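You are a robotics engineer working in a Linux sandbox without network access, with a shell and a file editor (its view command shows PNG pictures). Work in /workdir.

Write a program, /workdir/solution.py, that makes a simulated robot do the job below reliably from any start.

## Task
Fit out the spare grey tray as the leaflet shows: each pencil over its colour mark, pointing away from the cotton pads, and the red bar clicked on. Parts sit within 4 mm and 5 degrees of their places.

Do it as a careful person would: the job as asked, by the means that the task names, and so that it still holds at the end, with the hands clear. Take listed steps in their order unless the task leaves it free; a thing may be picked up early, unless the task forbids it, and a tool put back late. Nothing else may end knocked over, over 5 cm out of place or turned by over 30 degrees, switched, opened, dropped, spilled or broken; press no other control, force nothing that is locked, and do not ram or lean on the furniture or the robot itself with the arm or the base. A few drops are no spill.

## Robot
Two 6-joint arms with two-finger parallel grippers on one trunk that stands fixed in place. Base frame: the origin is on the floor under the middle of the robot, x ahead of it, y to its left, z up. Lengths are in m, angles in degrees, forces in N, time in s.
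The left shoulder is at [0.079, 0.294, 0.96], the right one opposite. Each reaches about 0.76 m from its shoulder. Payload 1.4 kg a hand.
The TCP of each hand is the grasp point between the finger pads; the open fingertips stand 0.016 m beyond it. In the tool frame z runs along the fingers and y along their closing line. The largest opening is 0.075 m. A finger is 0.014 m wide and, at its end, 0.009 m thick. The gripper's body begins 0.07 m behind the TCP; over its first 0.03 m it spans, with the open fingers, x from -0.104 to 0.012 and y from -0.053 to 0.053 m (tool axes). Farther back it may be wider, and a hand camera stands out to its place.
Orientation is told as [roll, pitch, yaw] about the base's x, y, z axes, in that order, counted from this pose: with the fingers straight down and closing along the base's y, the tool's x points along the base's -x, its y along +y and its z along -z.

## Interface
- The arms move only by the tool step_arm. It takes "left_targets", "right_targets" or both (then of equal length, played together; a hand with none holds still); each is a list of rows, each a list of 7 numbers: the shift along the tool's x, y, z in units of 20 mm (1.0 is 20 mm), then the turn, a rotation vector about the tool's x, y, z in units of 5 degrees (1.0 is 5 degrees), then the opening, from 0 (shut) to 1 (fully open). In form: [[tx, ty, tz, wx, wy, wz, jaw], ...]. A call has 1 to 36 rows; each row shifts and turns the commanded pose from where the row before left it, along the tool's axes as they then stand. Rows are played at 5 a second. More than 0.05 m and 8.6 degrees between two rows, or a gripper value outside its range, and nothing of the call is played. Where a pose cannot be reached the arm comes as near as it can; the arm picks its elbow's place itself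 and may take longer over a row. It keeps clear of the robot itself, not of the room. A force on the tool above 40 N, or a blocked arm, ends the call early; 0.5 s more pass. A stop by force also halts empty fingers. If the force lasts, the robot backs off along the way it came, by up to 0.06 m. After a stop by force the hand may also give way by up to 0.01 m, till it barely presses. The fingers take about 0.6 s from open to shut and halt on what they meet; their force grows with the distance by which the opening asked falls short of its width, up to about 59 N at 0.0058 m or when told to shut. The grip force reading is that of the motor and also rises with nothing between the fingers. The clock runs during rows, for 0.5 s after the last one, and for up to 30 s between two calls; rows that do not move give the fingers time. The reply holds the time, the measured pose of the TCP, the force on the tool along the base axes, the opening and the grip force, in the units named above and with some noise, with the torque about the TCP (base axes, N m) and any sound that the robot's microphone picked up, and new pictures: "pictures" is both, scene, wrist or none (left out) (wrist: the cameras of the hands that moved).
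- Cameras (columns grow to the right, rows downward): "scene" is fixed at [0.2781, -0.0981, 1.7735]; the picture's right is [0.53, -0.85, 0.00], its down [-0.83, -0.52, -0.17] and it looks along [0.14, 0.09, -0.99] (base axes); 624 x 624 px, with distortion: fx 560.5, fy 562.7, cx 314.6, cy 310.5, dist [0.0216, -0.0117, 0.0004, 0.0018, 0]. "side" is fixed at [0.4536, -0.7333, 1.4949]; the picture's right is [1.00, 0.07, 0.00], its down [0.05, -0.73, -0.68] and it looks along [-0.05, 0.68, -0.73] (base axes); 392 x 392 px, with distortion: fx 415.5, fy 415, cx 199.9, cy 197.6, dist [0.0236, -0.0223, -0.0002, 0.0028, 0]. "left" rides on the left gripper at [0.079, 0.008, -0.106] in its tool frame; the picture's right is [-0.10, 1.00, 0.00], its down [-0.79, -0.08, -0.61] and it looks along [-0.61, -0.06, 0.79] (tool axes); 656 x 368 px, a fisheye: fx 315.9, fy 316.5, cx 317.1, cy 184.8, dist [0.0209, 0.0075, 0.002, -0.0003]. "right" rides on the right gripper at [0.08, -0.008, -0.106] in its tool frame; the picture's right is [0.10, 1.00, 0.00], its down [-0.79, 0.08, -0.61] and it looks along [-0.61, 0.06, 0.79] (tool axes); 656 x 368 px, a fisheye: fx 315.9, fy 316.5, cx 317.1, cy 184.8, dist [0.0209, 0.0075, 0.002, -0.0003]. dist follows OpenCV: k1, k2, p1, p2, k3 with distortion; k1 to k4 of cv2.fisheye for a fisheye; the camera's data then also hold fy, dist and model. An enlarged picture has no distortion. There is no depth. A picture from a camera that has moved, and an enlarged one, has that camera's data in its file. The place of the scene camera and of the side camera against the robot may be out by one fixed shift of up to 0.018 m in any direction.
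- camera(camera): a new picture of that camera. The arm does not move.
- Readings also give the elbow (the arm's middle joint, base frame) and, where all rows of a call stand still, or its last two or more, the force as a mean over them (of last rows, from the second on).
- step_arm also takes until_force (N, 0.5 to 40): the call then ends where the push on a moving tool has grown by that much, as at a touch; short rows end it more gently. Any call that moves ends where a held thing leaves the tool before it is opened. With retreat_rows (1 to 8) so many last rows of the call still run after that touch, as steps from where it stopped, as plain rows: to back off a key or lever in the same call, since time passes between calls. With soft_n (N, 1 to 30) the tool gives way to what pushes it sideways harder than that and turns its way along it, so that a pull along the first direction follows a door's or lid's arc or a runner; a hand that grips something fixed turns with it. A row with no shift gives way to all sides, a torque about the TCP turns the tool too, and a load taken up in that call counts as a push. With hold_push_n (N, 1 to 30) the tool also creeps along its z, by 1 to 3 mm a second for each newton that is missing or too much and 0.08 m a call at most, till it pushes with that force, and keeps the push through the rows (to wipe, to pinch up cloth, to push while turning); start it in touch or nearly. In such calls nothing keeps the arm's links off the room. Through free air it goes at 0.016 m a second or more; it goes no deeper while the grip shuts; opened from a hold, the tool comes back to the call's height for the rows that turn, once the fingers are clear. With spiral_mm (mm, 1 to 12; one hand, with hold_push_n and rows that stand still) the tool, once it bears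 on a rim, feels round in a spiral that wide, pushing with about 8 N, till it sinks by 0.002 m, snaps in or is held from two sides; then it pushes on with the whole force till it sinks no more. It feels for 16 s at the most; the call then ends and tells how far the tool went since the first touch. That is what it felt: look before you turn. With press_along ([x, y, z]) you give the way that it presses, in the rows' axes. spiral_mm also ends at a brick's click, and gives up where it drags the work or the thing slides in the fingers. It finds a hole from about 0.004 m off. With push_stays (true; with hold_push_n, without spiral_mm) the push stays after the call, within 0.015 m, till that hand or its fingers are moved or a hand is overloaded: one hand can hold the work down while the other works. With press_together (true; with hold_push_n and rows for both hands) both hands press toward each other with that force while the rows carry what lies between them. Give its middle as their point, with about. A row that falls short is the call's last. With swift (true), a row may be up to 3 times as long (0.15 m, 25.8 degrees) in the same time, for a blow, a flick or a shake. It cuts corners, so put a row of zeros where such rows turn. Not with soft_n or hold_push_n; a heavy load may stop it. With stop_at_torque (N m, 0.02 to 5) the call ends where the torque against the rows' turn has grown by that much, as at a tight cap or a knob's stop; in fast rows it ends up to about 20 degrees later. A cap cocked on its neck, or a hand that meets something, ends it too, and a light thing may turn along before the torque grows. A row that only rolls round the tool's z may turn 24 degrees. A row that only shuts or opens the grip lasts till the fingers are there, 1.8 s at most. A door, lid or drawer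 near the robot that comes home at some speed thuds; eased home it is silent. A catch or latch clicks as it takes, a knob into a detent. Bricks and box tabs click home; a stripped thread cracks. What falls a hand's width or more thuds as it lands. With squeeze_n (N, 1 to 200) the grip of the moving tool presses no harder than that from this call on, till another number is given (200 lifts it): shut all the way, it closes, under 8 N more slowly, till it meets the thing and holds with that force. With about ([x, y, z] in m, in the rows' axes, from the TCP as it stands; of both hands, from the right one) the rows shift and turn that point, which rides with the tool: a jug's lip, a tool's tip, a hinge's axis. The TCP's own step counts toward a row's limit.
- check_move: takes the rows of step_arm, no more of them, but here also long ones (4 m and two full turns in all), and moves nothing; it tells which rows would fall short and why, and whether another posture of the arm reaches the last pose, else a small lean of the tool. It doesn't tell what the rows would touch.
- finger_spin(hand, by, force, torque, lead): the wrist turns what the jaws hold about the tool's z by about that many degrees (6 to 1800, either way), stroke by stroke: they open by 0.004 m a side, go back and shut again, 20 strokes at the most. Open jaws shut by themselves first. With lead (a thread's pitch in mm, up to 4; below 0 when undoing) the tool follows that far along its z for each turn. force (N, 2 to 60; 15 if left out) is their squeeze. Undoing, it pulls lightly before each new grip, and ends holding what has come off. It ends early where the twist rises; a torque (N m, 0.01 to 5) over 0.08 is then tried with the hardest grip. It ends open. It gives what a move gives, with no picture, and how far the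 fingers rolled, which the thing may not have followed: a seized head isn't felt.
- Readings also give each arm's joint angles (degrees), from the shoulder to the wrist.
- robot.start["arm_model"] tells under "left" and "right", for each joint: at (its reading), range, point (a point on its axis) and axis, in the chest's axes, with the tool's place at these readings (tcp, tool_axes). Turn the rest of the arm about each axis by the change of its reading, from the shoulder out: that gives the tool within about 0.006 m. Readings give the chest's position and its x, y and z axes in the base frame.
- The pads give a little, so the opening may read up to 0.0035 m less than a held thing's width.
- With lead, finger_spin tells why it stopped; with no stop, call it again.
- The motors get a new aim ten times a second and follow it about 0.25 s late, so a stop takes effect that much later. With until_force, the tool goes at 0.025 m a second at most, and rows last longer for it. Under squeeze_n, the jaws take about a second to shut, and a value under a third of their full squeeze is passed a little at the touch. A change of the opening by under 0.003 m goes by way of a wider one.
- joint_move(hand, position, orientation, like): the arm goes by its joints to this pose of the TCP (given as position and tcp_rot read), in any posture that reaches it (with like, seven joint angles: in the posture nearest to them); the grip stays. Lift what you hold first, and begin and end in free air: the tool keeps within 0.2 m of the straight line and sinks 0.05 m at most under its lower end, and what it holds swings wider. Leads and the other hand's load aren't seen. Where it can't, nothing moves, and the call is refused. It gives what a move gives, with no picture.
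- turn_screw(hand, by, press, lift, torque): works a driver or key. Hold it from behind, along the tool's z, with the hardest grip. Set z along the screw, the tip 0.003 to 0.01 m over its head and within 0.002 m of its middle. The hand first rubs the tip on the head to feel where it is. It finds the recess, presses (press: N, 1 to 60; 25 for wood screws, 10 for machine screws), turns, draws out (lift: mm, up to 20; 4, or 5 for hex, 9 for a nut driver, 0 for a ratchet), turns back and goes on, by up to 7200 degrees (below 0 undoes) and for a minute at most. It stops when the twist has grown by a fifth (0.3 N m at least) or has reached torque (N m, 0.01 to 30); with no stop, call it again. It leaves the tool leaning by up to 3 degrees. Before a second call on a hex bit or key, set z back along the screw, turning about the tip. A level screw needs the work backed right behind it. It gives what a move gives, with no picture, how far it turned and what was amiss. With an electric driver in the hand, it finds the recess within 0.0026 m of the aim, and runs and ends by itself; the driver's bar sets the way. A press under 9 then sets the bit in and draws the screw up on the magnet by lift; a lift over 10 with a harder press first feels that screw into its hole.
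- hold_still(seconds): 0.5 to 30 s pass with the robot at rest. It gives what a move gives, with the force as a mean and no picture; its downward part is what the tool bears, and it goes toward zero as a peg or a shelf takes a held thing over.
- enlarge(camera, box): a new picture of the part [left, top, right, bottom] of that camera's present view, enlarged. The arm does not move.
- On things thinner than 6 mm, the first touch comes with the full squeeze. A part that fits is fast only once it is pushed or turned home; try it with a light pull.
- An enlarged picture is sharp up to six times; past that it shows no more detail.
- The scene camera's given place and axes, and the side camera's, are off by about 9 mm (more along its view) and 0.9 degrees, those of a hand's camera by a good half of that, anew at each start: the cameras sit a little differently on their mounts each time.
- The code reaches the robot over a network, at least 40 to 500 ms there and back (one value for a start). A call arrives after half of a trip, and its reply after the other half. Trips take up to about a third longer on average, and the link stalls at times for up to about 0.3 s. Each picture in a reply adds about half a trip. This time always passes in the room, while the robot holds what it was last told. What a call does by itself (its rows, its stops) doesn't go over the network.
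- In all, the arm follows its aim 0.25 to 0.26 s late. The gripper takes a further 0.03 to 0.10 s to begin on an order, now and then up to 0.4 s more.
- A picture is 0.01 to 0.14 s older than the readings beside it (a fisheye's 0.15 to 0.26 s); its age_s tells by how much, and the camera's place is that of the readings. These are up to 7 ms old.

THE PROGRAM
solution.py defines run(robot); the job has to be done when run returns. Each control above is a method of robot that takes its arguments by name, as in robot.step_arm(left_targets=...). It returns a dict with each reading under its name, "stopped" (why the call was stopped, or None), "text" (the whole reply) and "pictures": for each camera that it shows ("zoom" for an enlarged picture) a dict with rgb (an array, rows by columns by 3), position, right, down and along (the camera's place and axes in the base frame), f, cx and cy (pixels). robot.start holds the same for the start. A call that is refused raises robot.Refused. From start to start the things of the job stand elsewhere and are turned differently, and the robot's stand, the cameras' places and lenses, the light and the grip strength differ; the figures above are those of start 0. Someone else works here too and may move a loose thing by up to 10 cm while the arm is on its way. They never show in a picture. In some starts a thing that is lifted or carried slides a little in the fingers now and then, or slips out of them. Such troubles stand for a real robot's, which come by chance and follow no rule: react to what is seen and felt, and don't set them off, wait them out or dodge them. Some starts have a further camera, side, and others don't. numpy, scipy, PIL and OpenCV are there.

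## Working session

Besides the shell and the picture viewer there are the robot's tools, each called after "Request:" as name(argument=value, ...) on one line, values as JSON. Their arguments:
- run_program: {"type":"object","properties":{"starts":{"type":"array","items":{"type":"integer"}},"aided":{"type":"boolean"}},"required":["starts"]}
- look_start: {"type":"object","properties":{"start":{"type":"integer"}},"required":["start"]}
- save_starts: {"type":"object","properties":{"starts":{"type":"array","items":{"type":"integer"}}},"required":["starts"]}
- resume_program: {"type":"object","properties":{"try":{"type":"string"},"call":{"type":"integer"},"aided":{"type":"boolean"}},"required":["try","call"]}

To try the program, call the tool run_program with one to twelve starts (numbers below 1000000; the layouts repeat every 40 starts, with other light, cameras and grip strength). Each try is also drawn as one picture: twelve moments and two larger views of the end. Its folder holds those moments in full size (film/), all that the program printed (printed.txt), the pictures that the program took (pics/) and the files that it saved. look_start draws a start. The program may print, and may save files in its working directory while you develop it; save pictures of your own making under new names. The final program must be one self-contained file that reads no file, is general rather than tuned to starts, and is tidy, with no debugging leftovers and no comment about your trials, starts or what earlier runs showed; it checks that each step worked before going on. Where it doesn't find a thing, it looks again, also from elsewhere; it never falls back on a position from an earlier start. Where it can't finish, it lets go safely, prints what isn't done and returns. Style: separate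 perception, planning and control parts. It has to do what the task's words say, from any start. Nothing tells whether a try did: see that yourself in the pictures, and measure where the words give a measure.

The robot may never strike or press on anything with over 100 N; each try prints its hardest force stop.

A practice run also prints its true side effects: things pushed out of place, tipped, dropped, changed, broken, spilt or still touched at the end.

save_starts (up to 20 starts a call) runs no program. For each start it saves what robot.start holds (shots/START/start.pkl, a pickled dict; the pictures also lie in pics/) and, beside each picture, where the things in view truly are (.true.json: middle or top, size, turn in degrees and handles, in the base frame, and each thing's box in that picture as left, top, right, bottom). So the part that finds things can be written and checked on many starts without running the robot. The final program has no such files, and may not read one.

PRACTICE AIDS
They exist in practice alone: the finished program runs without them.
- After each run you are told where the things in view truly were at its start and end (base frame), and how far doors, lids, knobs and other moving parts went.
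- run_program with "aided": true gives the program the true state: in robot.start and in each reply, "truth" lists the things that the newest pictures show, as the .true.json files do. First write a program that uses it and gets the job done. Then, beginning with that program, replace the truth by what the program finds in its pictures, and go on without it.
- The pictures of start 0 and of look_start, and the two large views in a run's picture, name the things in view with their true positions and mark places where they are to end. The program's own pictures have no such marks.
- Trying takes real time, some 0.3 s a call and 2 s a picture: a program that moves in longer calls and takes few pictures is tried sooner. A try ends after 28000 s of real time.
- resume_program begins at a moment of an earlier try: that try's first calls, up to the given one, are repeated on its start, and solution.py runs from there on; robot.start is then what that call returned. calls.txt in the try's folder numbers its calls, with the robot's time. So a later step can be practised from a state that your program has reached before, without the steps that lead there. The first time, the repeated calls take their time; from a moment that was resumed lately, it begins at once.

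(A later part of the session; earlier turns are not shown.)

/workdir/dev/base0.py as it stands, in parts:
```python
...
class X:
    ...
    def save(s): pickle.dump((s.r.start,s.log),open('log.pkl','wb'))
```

```bash
cd /workdir; d=$(ls -d runs/* | tail -1); echo $d; cat $d/printed.txt; ls $d/pics | grep png | tr '\n' ' '
```

```text
runs/004_start0
 left cmd [0.3  0.42 0.98] err mm [-1.5 -0.1  0.3] deg [ 0.7 -0.1  0.2] F [-2.2, -1.2, -1.3] op 0.0749 None t 2.6 real 1.1
zoom sc real 1.5 6.00 times; it has an f, cx and cy of its own (624, 624, 3)
zoom sc real 1.1 6.00 times; it has an f, cx and cy of its own (624, 624, 3)
zoom sc real 1.0 6.00 times; it has an f, cx and cy of its own (624, 624, 3)
zoom sc real 0.9 6.02 times; it has an f, cx and cy of its own (624, 624, 3)
zoom sc real 1.2 3.29 times; it has an f, cx and cy of its own (624, 624, 3)
zoom sc real 0.9 6.00 times; it has an f, cx and cy of its own (624, 624, 3)
a right cmd [ 0.356 -0.2    0.92 ] err mm [-3.4 -2.2  2.2] deg [-0.2  0.4  0.1] F [-2.4, -0.9, -0.8] op 0.0753 None t 6.8 real 2.6
b right cmd [ 0.356 -0.12   0.86 ] err mm [-3.9 -4.1  2.5] deg [-0.2  0.5  0.1] F [-2.6, -1.3, 0.2] op 0.0753 None t 9.0 real 2.4
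c right cmd [ 0.356 -0.12   0.81 ] err mm [3.1 0.1 5.5] deg [ 0.4 -0.5  0.1] F [0.6, -0.1, 0.5] op 0.0753 None t 10.5 real 2.0
zoom c1 real 1.3 1.61 times; it has an f, cx and cy of its own (656, 656, 3)
zoom c2 real 1.2 3.48 times; it has an f, cx and cy of its own (656, 656, 3)
d right cmd [ 0.356 -0.12   0.81 ] err mm [ 2.1 -0.3  4. ] deg [ 0.4 -0.5  0.1] F [0.4, 0.2, 0.2] op 0.0029 None t 13.2 real 2.2
zoom d1 real 1.1 3.82 times; it has an f, cx and cy of its own (656, 656, 3)
y+ right cmd [ 0.356 -0.119  0.81 ] err mm [ 2.1 -1.2  3.9] deg [ 0.4 -0.5  0.1] F [0.0, -1.5, 0.3] op 0.0029 None t 14.3 real 0.5
y+ right cmd [ 0.356 -0.118  0.81 ] err mm [ 1.2 -1.4  3. ] deg [ 0.3 -0.3  0.2] F [-1.8, -0.8, 1.1] op 0.0029 None t 15.1 real 0.4
y+ right cmd [ 0.356 -0.117  0.81 ] err mm [ 0.8 -1.7  3.3] deg [ 0.3 -0.3  0.2] F [-1.0, -0.6, 0.1] op 0.0029 None t 15.9 real 0.4
y+ right cmd [ 0.356 -0.116  0.81 ] err mm [ 0.6 -2.7  2.8] deg [ 0.2 -0.2  0.2] F [-0.3, -1.1, 0.7] op 0.0029 None t 16.7 real 0.4
y+ right cmd [ 0.356 -0.115  0.81 ] err mm [ 0.  -2.6  2.9] deg [ 0.3 -0.2  0.2] F [-1.0, -1.1, -0.1] op 0.0029 None t 17.5 real 0.4
y+ right cmd [ 0.356 -0.114  0.81 ] err mm [-0.9 -2.7  1.7] deg [ 0.2 -0.1  0.2] F [-1.6, -0.6, 0.3] op 0.0029 None t 18.3 real 0.4
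y- right cmd [ 0.356 -0.115  0.81 ] err mm [-0.6 -2.1  1.7] deg [ 0.2 -0.1  0.1] F [-1.6, -1.2, -0.3] op 0.0029 None t 19.1 real 0.4
y- right cmd [ 0.356 -0.116  0.81 ] err mm [-0.8 -0.7  1.7] deg [ 0.2 -0.1  0.2] F [-1.8, -0.9, 0.3] op 0.0029 None t 19.9 real 1.1
y- right cmd [ 0.356 -0.117  0.81 ] err mm [ 0.  -0.7  1.7] deg [ 0.2 -0.1  0. ] F [-0.6, -0.3, 0.0] op 0.0029 None t 20.7 real 0.5
y- right cmd [ 0.356 -0.118  0.81 ] err mm [0.  0.2 1.7] deg [ 0.2 -0.1  0. ] F [-0.1, -1.0, -0.2] op 0.0029 None t 21.5 real 0.5
y- right cmd [ 0.356 -0.119  0.81 ] err mm [0.  1.3 1.7] deg [ 0.2 -0.1  0. ] F [-0.6, -0.3, 0.6] op 0.0029 None t 22.3 real 0.4
y- right cmd [ 0.356 -0.12   0.81 ] err mm [0.2 1.7 1.9] deg [ 0.2 -0.1  0. ] F [0.3, 0.4, 0.9] op 0.0029 None t 23.1 real 0.5
x+ right cmd [ 0.357 -0.12   0.81 ] err mm [-0.7  1.6  1.8] deg [ 0.2 -0.1  0. ] F [-0.5, -0.2, 0.4] op 0.0029 None t 23.9 real 0.5
x+ right cmd [ 0.358 -0.12   0.81 ] err mm [-1.7  1.6  1.8] deg [ 0.2 -0.1  0. ] F [-0.5, -1.4, 0.2] op 0.0029 None t 24.7 real 0.5
x+ right cmd [ 0.359 -0.12   0.81 ] err mm [-2.5  1.1  1.8] deg [ 0.2 -0.1  0. ] F [-3.5, -1.5, 0.2] op 0.0029 None t 25.5 real 1.1
x+ right cmd [ 0.36 -0.12  0.81] err mm [-3.2  1.   1.8] deg [ 0.2 -0.1  0. ] F [-2.0, -1.0, 0.1] op 0.0029 None t 26.3 real 0.5
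x+ right cmd [ 0.361 -0.12   0.81 ] err mm [-2.4  1.1  1.4] deg [ 0.2 -0.2  0. ] F [-1.3, 0.4, 0.6] op 0.0029 None t 27.1 real 0.5
x+ right cmd [ 0.362 -0.12   0.81 ] err mm [-2.1  1.2  1.5] deg [ 0.3 -0.3  0.1] F [-2.8, -1.6, 0.4] op 0.0029 None t 27.9 real 0.4
x- right cmd [ 0.361 -0.12   0.81 ] err mm [-1.   0.9  1.4] deg [ 0.2 -0.2  0. ] F [-3.0, -0.8, 0.3] op 0.0029 None t 28.7 real 0.4
x- right cmd [ 0.36 -0.12  0.81] err mm [-0.1  0.9  1.4] deg [ 0.2 -0.3  0.1] F [-0.7, 1.0, 0.5] op 0.0029 None t 29.5 real 0.5
x- right cmd [ 0.359 -0.12   0.81 ] err mm [0.9 0.8 1.4] deg [ 0.3 -0.3  0.1] F [-0.4, -0.4, 0.3] op 0.0029 None t 30.3 real 0.4
x- right cmd [ 0.358 -0.12   0.81 ] err mm [1.7 1.  1.4] deg [ 0.3 -0.3  0.1] F [0.0, -0.6, 0.4] op 0.0029 None t 31.1 real 1.0
x- right cmd [ 0.357 -0.12   0.81 ] err mm [2.6 1.1 1.4] deg [ 0.3 -0.3  0.1] F [0.0, -0.2, -0.4] op 0.0029 None t 31.9 real 0.4
x- right cmd [ 0.356 -0.12   0.81 ] err mm [1.1 0.1 0.2] deg [0.1 0.1 0.2] F [1.4, 1.2, 0.4] op 0.0029 None t 32.7 real 0.5
z+ right cmd [ 0.356 -0.12   0.811] err mm [ 1.  -0.1 -0.8] deg [0.1 0.1 0.2] F [0.5, 0.9, 0.4] op 0.0029 None t 33.5 real 0.4
z+ right cmd [ 0.356 -0.12   0.812] err mm [ 1.  -0.1 -1.7] deg [0.1 0.1 0.2] F [1.7, 0.8, -0.8] op 0.0029 None t 34.3 real 0.4
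z+ right cmd [ 0.356 -0.12   0.813] err mm [ 0.9 -0.1 -2.8] deg [0.1 0.1 0.2] F [1.4, 0.7, -0.7] op 0.0029 None t 35.1 real 0.4
z+ right cmd [ 0.356 -0.12   0.814] err mm [ 0.7 -0.2 -3.6] deg [-0.   0.1  0.2] F [0.9, 0.7, -0.5] op 0.0029 None t 35.9 real 0.5
z+ right cmd [ 0.356 -0.12   0.815] err mm [ 0.7 -0.2 -4.6] deg [-0.   0.1  0.2] F [1.7, 0.3, -0.9] op 0.0029 None t 36.7 real 1.1
z+ right cmd [ 0.356 -0.12   0.816] err mm [-0.5 -0.8 -5. ] deg [-0.1  0.4  0.2] F [1.3, 0.3, -0.1] op 0.0029 None t 37.5 real 0.5
z- right cmd [ 0.356 -0.12   0.815] err mm [-0.5 -0.7 -4.2] deg [-0.1  0.4  0.2] F [0.3, 0.5, -0.4] op 0.0029 None t 38.3 real 0.4
z- right cmd [ 0.356 -0.12   0.814] err mm [-0.5 -0.7 -3.1] deg [-0.1  0.4  0.2] F [0.9, 1.4, -0.3] op 0.0029 None t 39.1 real 0.4
z- right cmd [ 0.356 -0.12   0.813] err mm [-0.4 -0.7 -2.2] deg [-0.1  0.4  0.2] F [0.9, -0.3, -0.7] op 0.0029 None t 39.9 real 0.4
z- right cmd [ 0.356 -0.12   0.812] err mm [-0.5 -0.7 -1.2] deg [-0.1  0.4  0.2] F [0.4, 0.5, -0.7] op 0.0029 None t 40.7 real 0.4
z- right cmd [ 0.356 -0.12   0.811] err mm [-0.5 -0.7 -0.2] deg [-0.1  0.4  0.2] F [1.4, 1.1, -0.5] op 0.0029 None t 41.5 real 0.5
z- right cmd [ 0.356 -0.12   0.81 ] err mm [-0.6  0.   0.3] deg [-0.   0.3  0.3] F [3.1, 0.9, 0.2] op 0.0029 None t 42.3 real 1.0
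w+ right cmd [ 0.356 -0.12   0.81 ] err mm [-0.5 -0.4  0.2] deg [-0.   0.3 -0.3] F [0.6, 0.0, 0.0] op 0.0029 None t 43.1 real 0.5
w+ right cmd [ 0.356 -0.12   0.81 ] err mm [-0.2 -0.6  0.1] deg [-0.   0.2 -0.5] F [-1.1, -0.5, 0.3] op 0.0029 None t 44.0 real 0.5
w+ right cmd [ 0.356 -0.12   0.81 ] err mm [-0.6 -0.4  0.2] deg [-0.   0.2 -0.2] F [-0.1, -1.0, -0.7] op 0.0029 None t 44.8 real 0.5
w+ right cmd [ 0.356 -0.12   0.81 ] err mm [-0.4 -0.6  0.2] deg [-0.   0.2 -0.7] F [-1.2, 0.8, -1.2] op 0.0029 None t 45.6 real 0.5
w+ right cmd [ 0.356 -0.12   0.81 ] err mm [-0.4 -0.9  0.1] deg [-0.   0.2 -0.7] F [-1.4, -0.5, -0.5] op 0.0029 None t 46.4 real 0.5
w+ right cmd [ 0.356 -0.12   0.81 ] err mm [-0.5 -0.9  0.4] deg [-0.   0.2 -0.8] F [-0.7, -1.4, -0.7] op 0.0029 None t 47.2 real 0.4
w- right cmd [ 0.356 -0.12   0.81 ] err mm [-0.5 -0.9  0.2] deg [-0.   0.2 -0.3] F [-0.3, -1.1, 0.2] op 0.0029 None t 48.0 real 1.1
w- right cmd [ 0.356 -0.12   0.81 ] err mm [-0.3 -1.   0.1] deg [-0.   0.2  0.1] F [0.1, -0.7, 0.7] op 0.0029 None t 48.8 real 0.5
w- right cmd [ 0.356 -0.12   0.81 ] err mm [-0.3 -0.7  0.2] deg [-0.   0.2  0.2] F [-0.1, 0.4, 0.4] op 0.0029 None t 49.6 real 0.5
w- right cmd [ 0.356 -0.12   0.81 ] err mm [-0.3 -0.4  0.3] deg [-0.   0.2  0.6] F [1.5, 0.4, -0.6] op 0.0029 None t 50.5 real 0.5
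w- right cmd [ 0.356 -0.12   0.81 ] err mm [-0.2 -0.2  0.2] deg [-0.   0.2  0.3] F [0.1, -0.2, -0.7] op 0.0029 None t 51.3 real 0.6
w- right cmd [ 0.356 -0.12   0.81 ] err mm [ 0.  -0.4  0.2] deg [-0.   0.2  0.6] F [-0.1, -0.5, 0.6] op 0.0029 None t 52.1 real 0.5
e right cmd [ 0.356 -0.02   0.81 ] err mm [ 1.7 -1.9  2.5] deg [ 0.5 -0.2  0.3] F [-0.2, -1.8, 0.3] op 0.0748 None t 53.9 real 2.3
f right cmd [ 0.356 -0.2    0.81 ] err mm [-1.4  1.7 -3.1] deg [-0.4  0.8  0.1] F [1.2, 1.7, 0.1] op 0.0748 None t 56.5 real 2.7
g right cmd [ 0.356 -0.15   0.82 ] err mm [ 3.5  0.1 -3.4] deg [ 0.1 -0.  -0.7] F [1.5, 0.1, -0.3] op 0.0748 None t 60.3 real 3.1
h right cmd [ 0.42 -0.15  0.82] err mm [-1.3  1.1  2.4] deg [ 0.3 -0.5 -0.1] F [-2.7, 0.0, 0.0] op 0.0748 None t 62.0 real 1.8
i right cmd [ 0.55 -0.18  0.83] err mm [0.7 1.6 4.6] deg [-0.  -0.3 -0.1] F [1.1, 0.6, 0.5] op 0.0748 None t 64.3 real 2.5
j right cmd [ 0.55 -0.1   0.83] err mm [  2.8 -50.8  11.8] deg [ 0.5 -1.8  0.1] F [0.1, -0.6, 1.2] op 0.0748 None t 65.5 real 1.8
k right cmd [ 0.55 -0.1   0.83] err mm [ -3.4 -52.3   2. ] deg [-0.2 -0.2 86.8] F [0.3, 0.4, -0.2] op 0.0748 None t 66.3 real 1.6
l right cmd [ 0.3  -0.1   0.86] err mm [ 227.1 -298.1  -13.9] deg [ 0.6  1.  86.4] F [-0.5, 0.2, -1.1] op 0.0748 None t 69.5 real 2.8
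000_left.png 000_right.png 000_scene.png 000_side.png 002_zoom.png 003_zoom.png 004_zoom.png 005_zoom.png 006_zoom.png 007_zoom.png 008_right.png 010_right.png 011_right.png 012_zoom.png 013_zoom.png 014_right.png 016_zoom.png 071_right.png 073_right.png 074_right.png 076_right.png 077_right.png 078_right.png 080_right.png 081_right.png 
```

```bash
cd /workdir; python3 - <<'E'
import pickle,numpy as np
from PIL import Image
st,log=pickle.load(open('runs/004_start0/log.pkl','rb'))
for tag,h,p,R,r in log:
    if tag in('j','k'): print({k:v for k,v in r.items() if k not in('pictures','truth','text') and 'left' not in k}, r['text'][:300])
for tag,h,p,R,r in log:
    if tag in('c1','c2','d1'): print({k:v for k,v in r['pictures']['zoom'].items() if k!='rgb'})
P={tag:r['pictures'] for tag,h,p,R,r in log}
a=[P[k]['right']['rgb'] for k in 'abcdefgh']
Image.fromarray(np.vstack([np.hstack(a[i:i+2]) for i in (0,2,4,6)])).save('v/a.png')
z=[r['pictures']['zoom']['rgb'] for tag,h,p,R,r in log if tag=='sc']
Image.fromarray(np.vstack([np.hstack(z[i:i+2]) for i in (0,2)])).save('v/b.png')
E
cat runs/004_start0/calls.txt | tail -5 | cut -c1-300
```

```text
{'stopped': None, 'time_s': 65.5, 'right_position': [0.5528, -0.1508, 0.8418], 'right_tcp_rot': [-1.8, -0.5, 90.1], 'right_wrist_force': [0.1, -0.6, 1.2], 'right_wrist_torque': [0.0, 0.01, 0.02], 'right_opening': 0.0748, 'right_grip_force': 0.1, 'right_joint angles': [21.5, 75.4, 0.0, 15.6, 87.1, 90.2, -68.7], 'right_elbow': [0.318, -0.2002, 1.0235], 'right hand out of reach, approached as far as the arm can': 'row 2 (row 2: joint 4 at its end (1 is at the shoulder); short by 0.009 m and 0.0 degrees)', "right joints allow a turn about the tool's z of": [0.0, -40.0], 'chest position': [0.0, -0.0001, 0.9598], 'chest axes': [[1.0, 0.0,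 0.0], [0.0, 1.0, 0.0], [0.0, 0.0, 1.0]]} time_s: 65.5
left_position: [0.2995, 0.421, 0.9805]
left_tcp_rot: [0.6, -0.2, 0.2]
left_wrist_force: [-0.7, -0.9, -0.4]
left_wrist_torque: [0.04, -0.01, 0.02]
left_opening: 0.0749
left_grip_force: 0.1
left_joint angles: [-22.9, 7.5, 0.0, 96.5, 75.6, 90.4, -22.7]
left_elbow: [0.1124, 0.3206, 1.2217]

{'stopped': None, 'time_s': 66.3, 'right_position': [0.5466, -0.1523, 0.832], 'right_tcp_rot': [-0.3, 0.0, 86.8], 'right_wrist_force': [0.3, 0.4, -0.2], 'right_wrist_torque': [0.0, 0.08, -0.01], 'right_opening': 0.0748, 'right_grip_force': 0.1, 'right_joint angles': [21.4, 76.7, 0.0, 15.3, 87.7, 90.1, -65.4], 'right_elbow': [0.3183, -0.1996, 1.0214], 'right hand out of reach, approached as far as the arm can': 'row 1 (row 1: joint 4 at its end (1 is at the shoulder); short by 0.002 m and 4.0 degrees)', "right joints allow a turn about the tool's z of": [0.0, -50.0], 'chest position': [0.0, -0.0001, 0.9598], 'chest axes': [[1.0, 0.0, 0.0], [0.0, 1.0, 0.0], [0.0, 0.0, 1.0]]} time_s: 66.3
left_position: [0.2996, 0.4208, 0.9805]
left_tcp_rot: [0.6, -0.2, 0.1]
left_wrist_force: [0.0, -0.6, 0.2]
left_wrist_torque: [0.02, -0.01, 0.01]
left_opening: 0.0749
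left_grip_force: 0.0
left_joint angles: [-22.8, 7.5, 0.0, 96.5, 75.6, 90.4, -22.7]
left_elbow: [0.1124, 0.3206, 1.2217]
r
{'position': array([ 0.2789, -0.1294,  0.92  ]), 'right': array([-0.0991,  0.995 ,  0.0055]), 'down': array([0.7808, 0.0743, 0.6203]), 'along': array([ 0.6168,  0.0657, -0.7844]), 'f': 508.9, 'cx': 301.3, 'cy': 515.4, 'age_s': 0.159}
{'position': array([ 0.2789, -0.1294,  0.92  ]), 'right': array([-0.0991,  0.995 ,  0.0055]), 'down': array([0.7809, 0.0743, 0.6202]), 'along': array([ 0.6167,  0.0657, -0.7844]), 'f': 1099.0, 'cx': 282.2, 'cy': 864.5, 'age_s': 0.182}
{'position': array([ 0.2782, -0.1296,  0.9187]), 'right': array([-0.0995,  0.995 ,  0.0055]), 'down': array([0.7814, 0.0747, 0.6195]), 'along': array([ 0.6159,  0.066 , -0.785 ]), 'f': 1206.5, 'cx': 282.3, 'cy': 483.9, 'age_s': 0.161}
66 62.0 s step_arm
67 64.3 s step_arm
68 65.5 s step_arm
69 66.3 s step_arm
70 69.5 s step_arm
```

View /workdir/v/a.png

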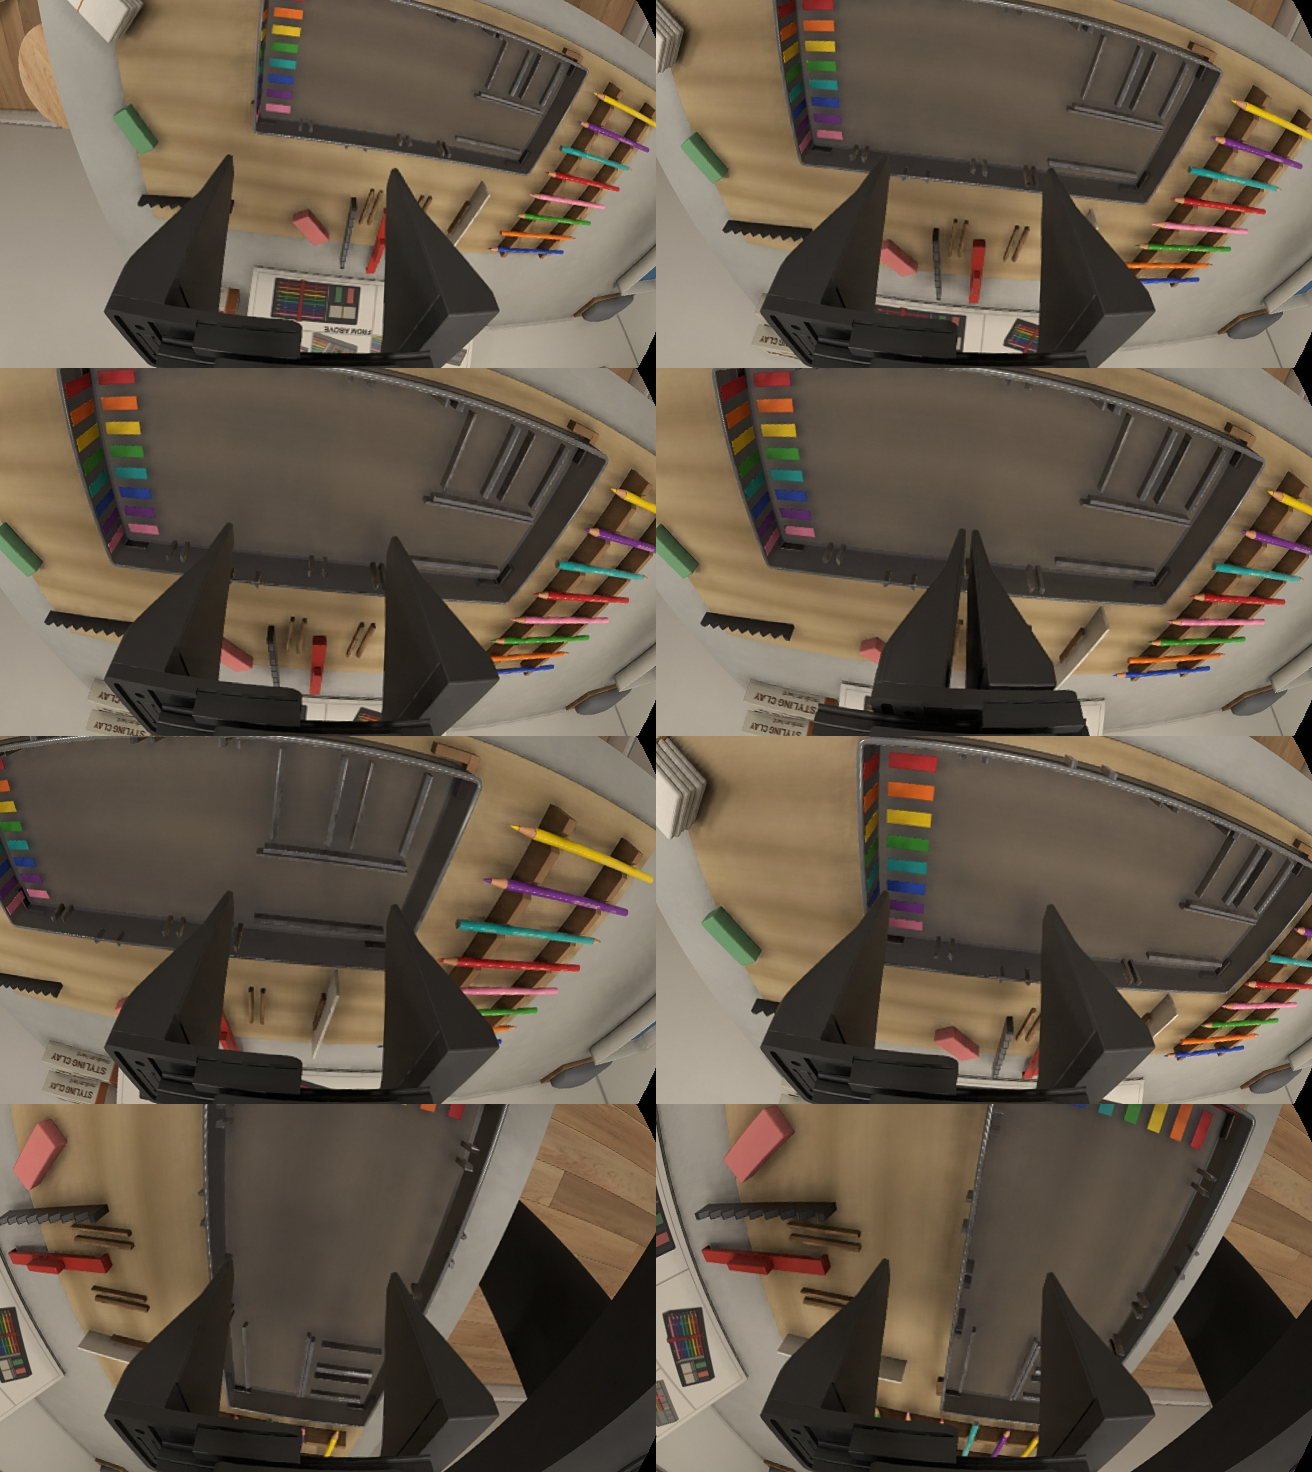

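View /workdir/v/b.png

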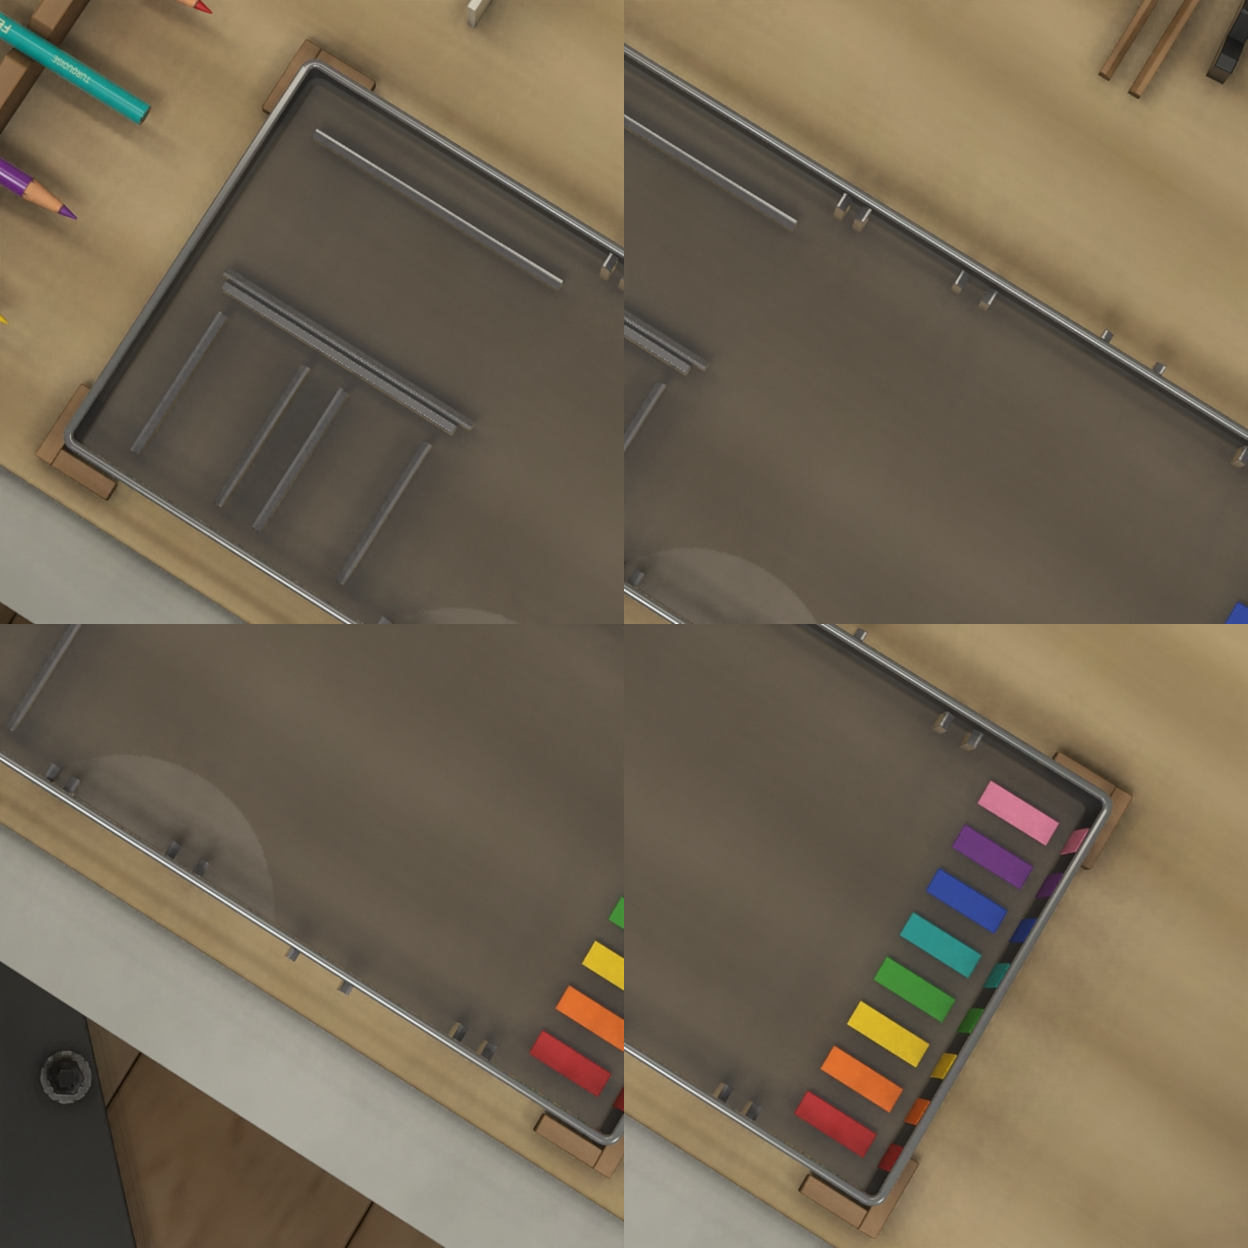

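```bash
cd /workdir; python3 - <<'E'
import pickle,numpy as np
from PIL import Image
st,log=pickle.load(open('runs/004_start0/log.pkl','rb'))
P={tag:r['pictures'] for tag,h,p,R,r in log}
Image.fromarray(np.hstack([P[k]['zoom']['rgb'] for k in ('c1','c2','d1')])).save('v/a.png')
print(st['arm_model']['right'])
E
```

```text
{'at': [-27.53, 6.04, 0.0, 101.7, 72.24, 90.67, -27.22], 'range': [[-148.0, 173.0], [-88.0, 118.0], [0.0, 0.0], [2.0, 175.0], [-88.0, 88.0], [2.0, 178.0], [-118.0, 118.0]], 'point': [[0.06, -0.3, -0.0409], [0.0777, -0.3092, 0.0], [0.0777, -0.3092, 0.0], [0.1024, -0.3221, 0.2625], [0.3255, -0.4384, 0.245], [0.3606, -0.4566, 0.1711], [0.3254, -0.4388, 0.1358]], 'axis': [[0.0, 0.0, 1.0], [0.4622, 0.8868, 0.0], [0.0, 0.0, 0.0], [0.4622, 0.8868, 0.0], [0.4622, 0.8868, 0.0], [-0.8868, 0.4622, -0.0004], [-0.0051, -0.0105, -0.9999]], 'slides': [False, False, False, False, False, False, False], 'tcp': [0.2807, -0.4399, 0.005], 'tool_axes': [[-1.0, 0.0054, 0.005], [0.0054, 0.9999, -0.0106], [-0.0051, -0.0105, -0.9999]]}
```

View /workdir/v/a.png

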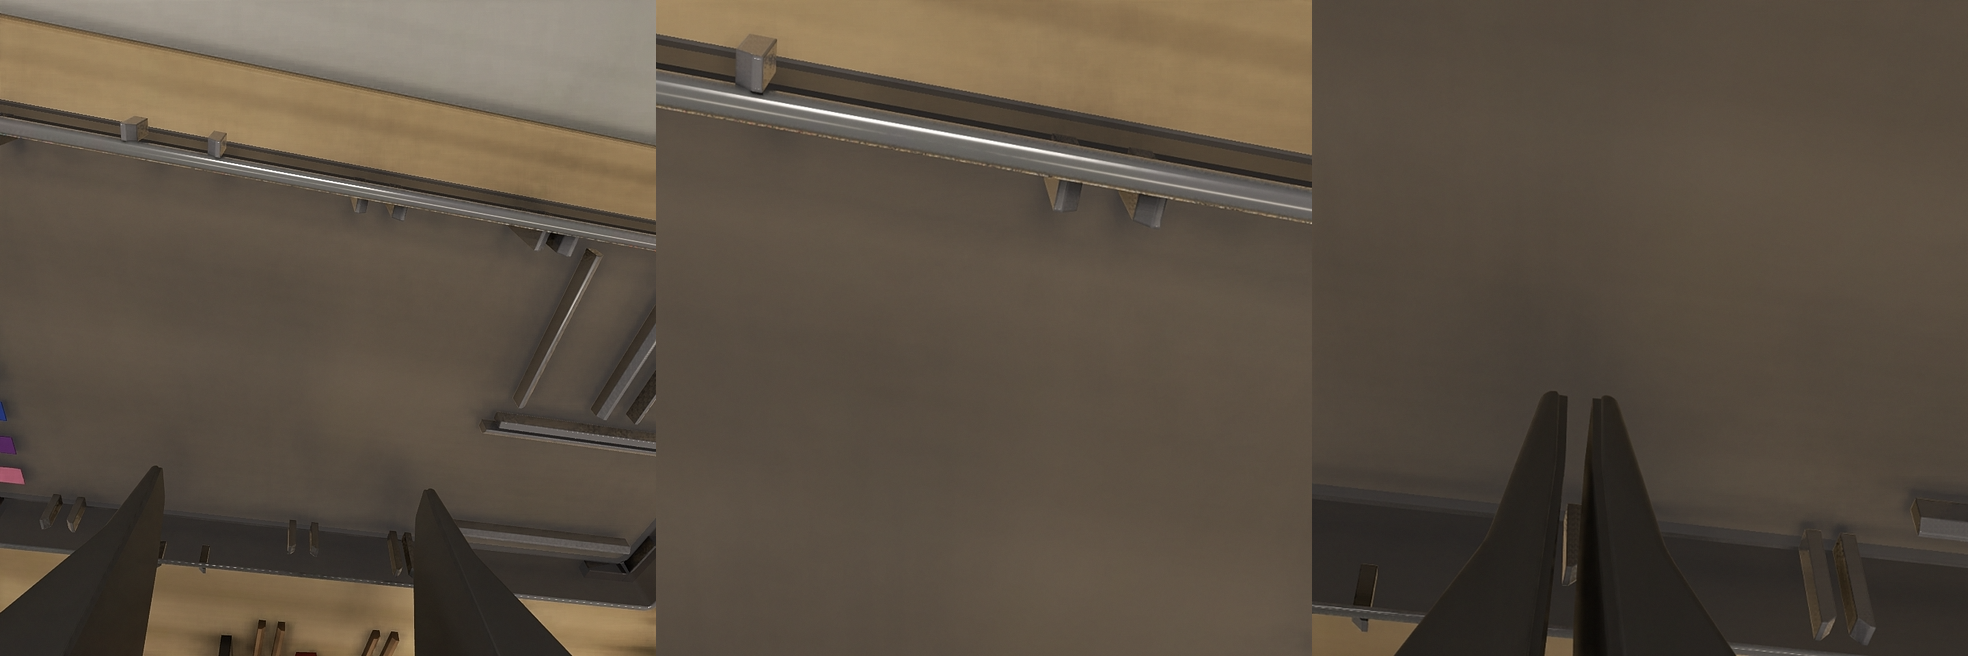

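```bash
cd /workdir; mkdir -p src; cat > src/10_geometry.py <<'E'
# ======================================================================
# Geometry: rigid poses (4 x 4, millimetres) and convex solids
# ======================================================================

X_AXIS, Y_AXIS, Z_AXIS = np.eye(3)


def unit(v):
    v = np.asarray(v, float)
    return v / (np.linalg.norm(v, axis=-1, keepdims=True) + 1e-12)


def pose(rotation=None, position=(0, 0, 0)):
    result = np.eye(4)
    if rotation is not None:
        result[:3, :3] = rotation
    result[:3, 3] = position
    return result


def shift(x=0.0, y=0.0, z=0.0):
    return pose(None, (x, y, z))


def rotation_of(vector):
    return cv2.Rodrigues(np.array(vector, float))[0]


def vector_of(rotation):
    return Rotation.from_matrix(rotation[:3, :3]).as_rotvec()


def turn(axis, degrees):
    return pose(rotation_of(np.asarray(axis) * math.radians(degrees)))


def inverse(t):
    return pose(t[:3, :3].T, -t[:3, :3].T @ t[:3, 3])


def carry(t, points):
    return np.asarray(points, float) @ t[:3, :3].T + t[:3, 3]


def nudge(step):
    """The pose of a small motion: a shift (mm), then a rotation vector (degrees)."""
    return pose(rotation_of(np.radians(step[3:])), step[:3])


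def step_of(t):
    return np.r_[t[:3, 3], np.degrees(vector_of(t))]


def gap(a, b):
    """Distance (mm) and angle (degrees) between two poses."""
    step = step_of(inverse(a) @ b)
    return np.linalg.norm(step[:3]), np.linalg.norm(step[3:])


def blend(a, b, share):
    rotation = a[:3, :3] @ rotation_of(vector_of(a[:3, :3].T @ b[:3, :3]) * share)
    return pose(rotation, a[:3, 3] + (b[:3, 3] - a[:3, 3]) * share)


def heading(direction):
    return math.degrees(math.atan2(direction[1], direction[0]))


def wrap(degrees, period=360.0):
    return (degrees + period / 2) % period - period / 2


class Solid:
    """A convex body of one material. With `sharp` off, its edges are not used in fits."""

    def __init__(self, corners, material, sharp=True):
        corners = np.asarray(corners, float)
        hull = ConvexHull(corners)
        _, first, face = np.unique(np.round(hull.equations, 4) + 0.0, axis=0,
                                   return_index=True, return_inverse=True)
        face = face.ravel()
        edges = set()
        for i, (simplex, beside) in enumerate(zip(hull.simplices, hull.neighbors)):
            for k in range(3):
                if face[i] != face[beside[k]]:
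                    edges.add(tuple(sorted(np.delete(simplex, k))))
        self.material = material
        self.corners = corners[hull.vertices]
        self.planes = hull.equations[first]
        self.edges = corners[np.array(sorted(edges))] if sharp else np.zeros((0, 2, 3))

    def at(self, t):
        other = copy.copy(self)
        other.corners = carry(t, self.corners)
        other.edges = carry(t, self.edges)
        other.planes = self.planes @ inverse(t)
        return other


def box(x, y, z, material, sharp=True):
    return Solid(list(itertools.product(x, y, z)), material, sharp)


def prism(outline, axis, span, material, sharp=True):
    """An outline, given in the two other coordinates, drawn out along an axis."""
    return Solid([np.insert(np.array(p, float), axis, s) for p in outline for s in span],
                 material, sharp)


def placed(solids, t):
    return [s.at(t) for s in solids]


def cast(solids, origin, directions):
    """For each ray: the index of the first solid hit (-1: none), its range and its normal."""
    count = len(directions)
    index, ranges, normals = np.full(count, -1), np.full(count, np.inf), np.zeros((count, 3))
    origin = np.asarray(origin, float)
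    for i, solid in enumerate(solids):
        middle = (solid.corners.min(0) + solid.corners.max(0)) / 2
        radius2 = ((solid.corners - middle) ** 2).sum(1).max()
        offset = middle - origin
        near = np.flatnonzero(offset @ offset - (directions @ offset) ** 2 <= radius2)
        if not len(near):
            continue
        rate = solid.planes[:, :3] @ directions[near].T
        rate[np.abs(rate) < 1e-9] = 1e-9
        reach = -(solid.planes[:, :3] @ origin + solid.planes[:, 3])[:, None] / rate
        entries = np.where(rate < 0, reach, -np.inf)
        entry, leave = entries.max(0), np.where(rate > 0, reach, np.inf).min(0)
        hit = (entry < leave) & (entry > 0) & (entry < ranges[near])
        rays = near[hit]
        index[rays], ranges[rays] = i, entry[hit]
        normals[rays] = solid.planes[entries[:, hit].argmax(0), :3]
    return index, ranges, normals


def clearance(solids, points):
    """How far each point lies outside the nearest solid (a lower bound; negative inside)."""
    result = np.full(len(points), np.inf)
    low, high = points.min(0) - 40, points.max(0) + 40
    for solid in solids:
        if (solid.corners.min(0) < high).all() and (solid.corners.max(0) > low).all():
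            result = np.minimum(result, (solid.planes[:, :3] @ points.T
                                         + solid.planes[:, 3:]).max(0))
    return result
E
cat > src/00_head.py <<'E'
import copy
import itertools
import math

import cv2
import numpy as np
from scipy import ndimage
from scipy.optimize import least_squares
from scipy.spatial import ConvexHull
from scipy.spatial.transform import Rotation
E
cat > src/30_view.py <<'E'
# ======================================================================
# Perception: pictures and the fit of models to their edges
# ======================================================================


class View:
    """One picture, its lens and its camera's pose: as read (`given`) and as found (`pose`)."""

    def __init__(self, picture):
        axes = np.column_stack([picture["right"], picture["down"], picture["along"]])
        u, _, vt = np.linalg.svd(axes)
        self.given = pose(u @ vt, np.array(picture["position"]) * 1000)
        self.pose = self.given
        self.rgb = np.asarray(picture["rgb"])
        self.tone = np.log(self.rgb.astype(np.float32) + 8)
        self.size = np.array(self.rgb.shape[1::-1])
        self.focal = np.array([picture["f"], picture.get("fy", picture["f"])], float)
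        self.centre = np.array([picture["cx"], picture["cy"]], float) - PIXEL_ORIGIN
        self.dist = np.array(picture.get("dist", [0] * 5), float)
        self.fisheye = picture.get("model") == "fisheye"

    def lens(self, points):
        """Pixels of points that are given in the camera's frame."""
        x, y, z = np.moveaxis(points, -1, 0)
        k = self.dist
        if self.fisheye:
            r = np.hypot(x, y) + 1e-9
            a = np.arctan2(r, z)
            a2 = np.minimum(a * a, 2.5)
            scale = a * (1 + a2 * (k[0] + a2 * (k[1] + a2 * (k[2] + a2 * k[3])))) / r
            u, v = x * scale, y * scale
        else:
            z = np.maximum(z, 1e-3)
            x, y = x / z, y / z
            r2 = np.minimum(x * x + y * y, 1.5)
            scale = 1 + r2 * (k[0] + r2 * (k[1] + r2 * k[4]))
            u = x * scale + 2 * k[2] * x * y + k[3] * (r2 + 2 * x * x)
            v = y * scale + 2 * k[3] * x * y + k[2] * (r2 + 2 * y * y)
        return np.stack([u, v], -1) * self.focal + self.centre

    def project(self, points):
        return self.lens(carry(inverse(self.pose), points))

    def rays(self, pixels):
        """Directions, in the frame of `pose`, in which pixels look."""
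        flat = (pixels - self.centre) / self.focal
        for _ in range(4):
            if self.fisheye:
                a = np.linalg.norm(flat, axis=-1, keepdims=True)
                ray = np.concatenate([unit(flat) * np.sin(a), np.cos(a)], -1)
            else:
                ray = np.concatenate([flat, np.ones_like(flat[..., :1])], -1)
            flat = flat + 0.97 * (pixels - self.lens(ray)) / self.focal
        return unit(ray) @ self.pose[:3, :3].T

    def shows(self, pixels, margin=2):
        inside = ((pixels >= margin) & (pixels <= self.size - 1 - margin)).all(-1)
        if self.fisheye:
            inside &= np.linalg.norm((pixels - self.centre) / self.focal, axis=-1) < 1.06
        return inside

    def sample(self, pixels):
        """Log colours at a grid or a list of pixels."""
        grid = np.float32(pixels if pixels.ndim == 3 else pixels[None])
        tones = cv2.remap(self.tone, grid[..., 0], grid[..., 1], cv2.INTER_LINEAR,
                          borderMode=cv2.BORDER_REPLICATE)
        return tones.reshape(pixels.shape[:-1] + (3,))
E
cat > dev/lib.py <<'E'
import glob,pickle,json,os,sys
from PIL import Image
PIXEL_ORIGIN=0.0
_src=''.join(open(f).read()+'\n\n' for f in sorted(glob.glob('/workdir/src/*.py')))
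open('/tmp/_all.py','w').write(_src)
exec(compile(_src,'/tmp/_all.py','exec'))
np.set_printoptions(precision=2,suppress=True,linewidth=170)
def save(name,im): Image.fromarray(np.ascontiguousarray(im)).save('/workdir/v/'+name+'.png')
def start(s):
    d=pickle.load(open(f'/workdir/shots/{s}/start.pkl','rb'))
    t={}
    for f in glob.glob(f'/workdir/shots/{s}/pics/*.true.json'):
        for x in json.load(open(f))['things']: t[(x['name'],tuple(x['centre']))]=x
    return d,list(t.values())
def tray_xy(things):
    for x in things:
        if x['name']=='tray divider': return np.array(x['centre'][:2])*1000-[175,120]
def tile(ims,n):
    h=max(i.shape[0] for i in ims);w=max(i.shape[1] for i in ims)
    ims=[np.pad(i,((0,h-i.shape[0]),(0,w-i.shape[1]),(0,0))) for i in ims]
    while len(ims)%n: ims.append(np.zeros_like(ims[0]))
    return np.vstack([np.hstack(ims[i:i+n]) for i in range(0,len(ims),n)])
def planeview(v,o,eu,ev,ur,vr,s,grid=10,gain=1.0):
    """rectify on plane o+u*eu+v*ev; u to the right, v upward"""
    us=np.arange(ur[0],ur[1],1/s); vs=np.arange(vr[1],vr[0],-1/s)
    P=np.array(o,float)+us[None,:,None]*np.array(eu)+vs[:,None,None]*np.array(ev)
    px=v.project(P).astype(np.float32)
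    im=cv2.remap(v.rgb,px[...,0],px[...,1],cv2.INTER_CUBIC)
    im=np.clip(im*gain,0,255).astype(np.uint8)
    if grid:
        for u in np.arange(np.ceil(ur[0]/grid)*grid,ur[1],grid):
            c=int(round((u-ur[0])*s)); im[::6,min(c,im.shape[1]-1)]=(0,255,255); cv2.putText(im,'%g'%u,(c+1,10),0,.35,(255,255,255),1)
        for w in np.arange(np.ceil(vr[0]/grid)*grid,vr[1],grid):
            r=int(round((vr[1]-w)*s)); im[min(r,im.shape[0]-1),::6]=(0,255,255); cv2.putText(im,'%g'%w,(0,r-1),0,.35,(255,255,255),1)
    return im
E
cat > dev/t1.py <<'E'
exec(open('/workdir/dev/lib.py').read())
st,log=pickle.load(open('runs/004_start0/log.pkl','rb'))
z=[View(r['pictures']['zoom']) for tag,h,p,R,r in log if tag=='sc']
v=View(st['pictures']['scene'])
# rough: fit the scene camera to the true boxes
T=json.load(open('shots/0/pics/000_scene.true.json'))['things']
O=np.array([356,-95,748.])
obs=[]
for x in T:
    if x['tilt']==0 and 'blush' not in x['name'] and x['name'] not in('pencil project board',) and 'studio' not in x['name'] or 'lemon' in x['name'] or 'cobalt' in x['name']:
        c=carry(pose(None,np.array(x['centre'])*1000-O)@turn(Z_AXIS,x['yaw']),np.array(list(itertools.product(*[(-s*500,s*500) for s in x['size']]))))
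        obs.append((c,np.array(x['box'])))
g=shift(*-O)@v.given
def res(s):
    v.pose=g@nudge(s); r=[]
    for c,b in obs:
        p=v.project(c); r+=list((p.min(0)+p.max(0))/2-(b[:2]+b[2:])/2)
    return np.r_[r,s/np.array([9,9,9,.9,.9,.9])*.5]
s=least_squares(res,np.zeros(6)); print(s.x,s.fun)
for a in z: a.pose=v.pose
pickle.dump(v.pose,open('/tmp/p0.pkl','wb'))
ims=[planeview(z[0],(0,0,2),-Y_AXIS,X_AXIS,(-170,-20),(-85,85),5,gain=1.4),planeview(z[3],(0,0,2),-Y_AXIS,X_AXIS,(80,170),(-85,85),5,gain=1.4)]
save('a',np.hstack(ims))
E
python3 dev/t1.py
```

```text
[-5.68 -0.24 -9.52  0.96  0.17 -0.17] [-0.26 -0.3   0.11  0.27  0.18 -0.33  0.21  0.38  0.07 -0.04 -0.21 -0.25 -0.13  0.25 -0.32 -0.01 -0.53  0.53  0.09 -0.1 ]
```

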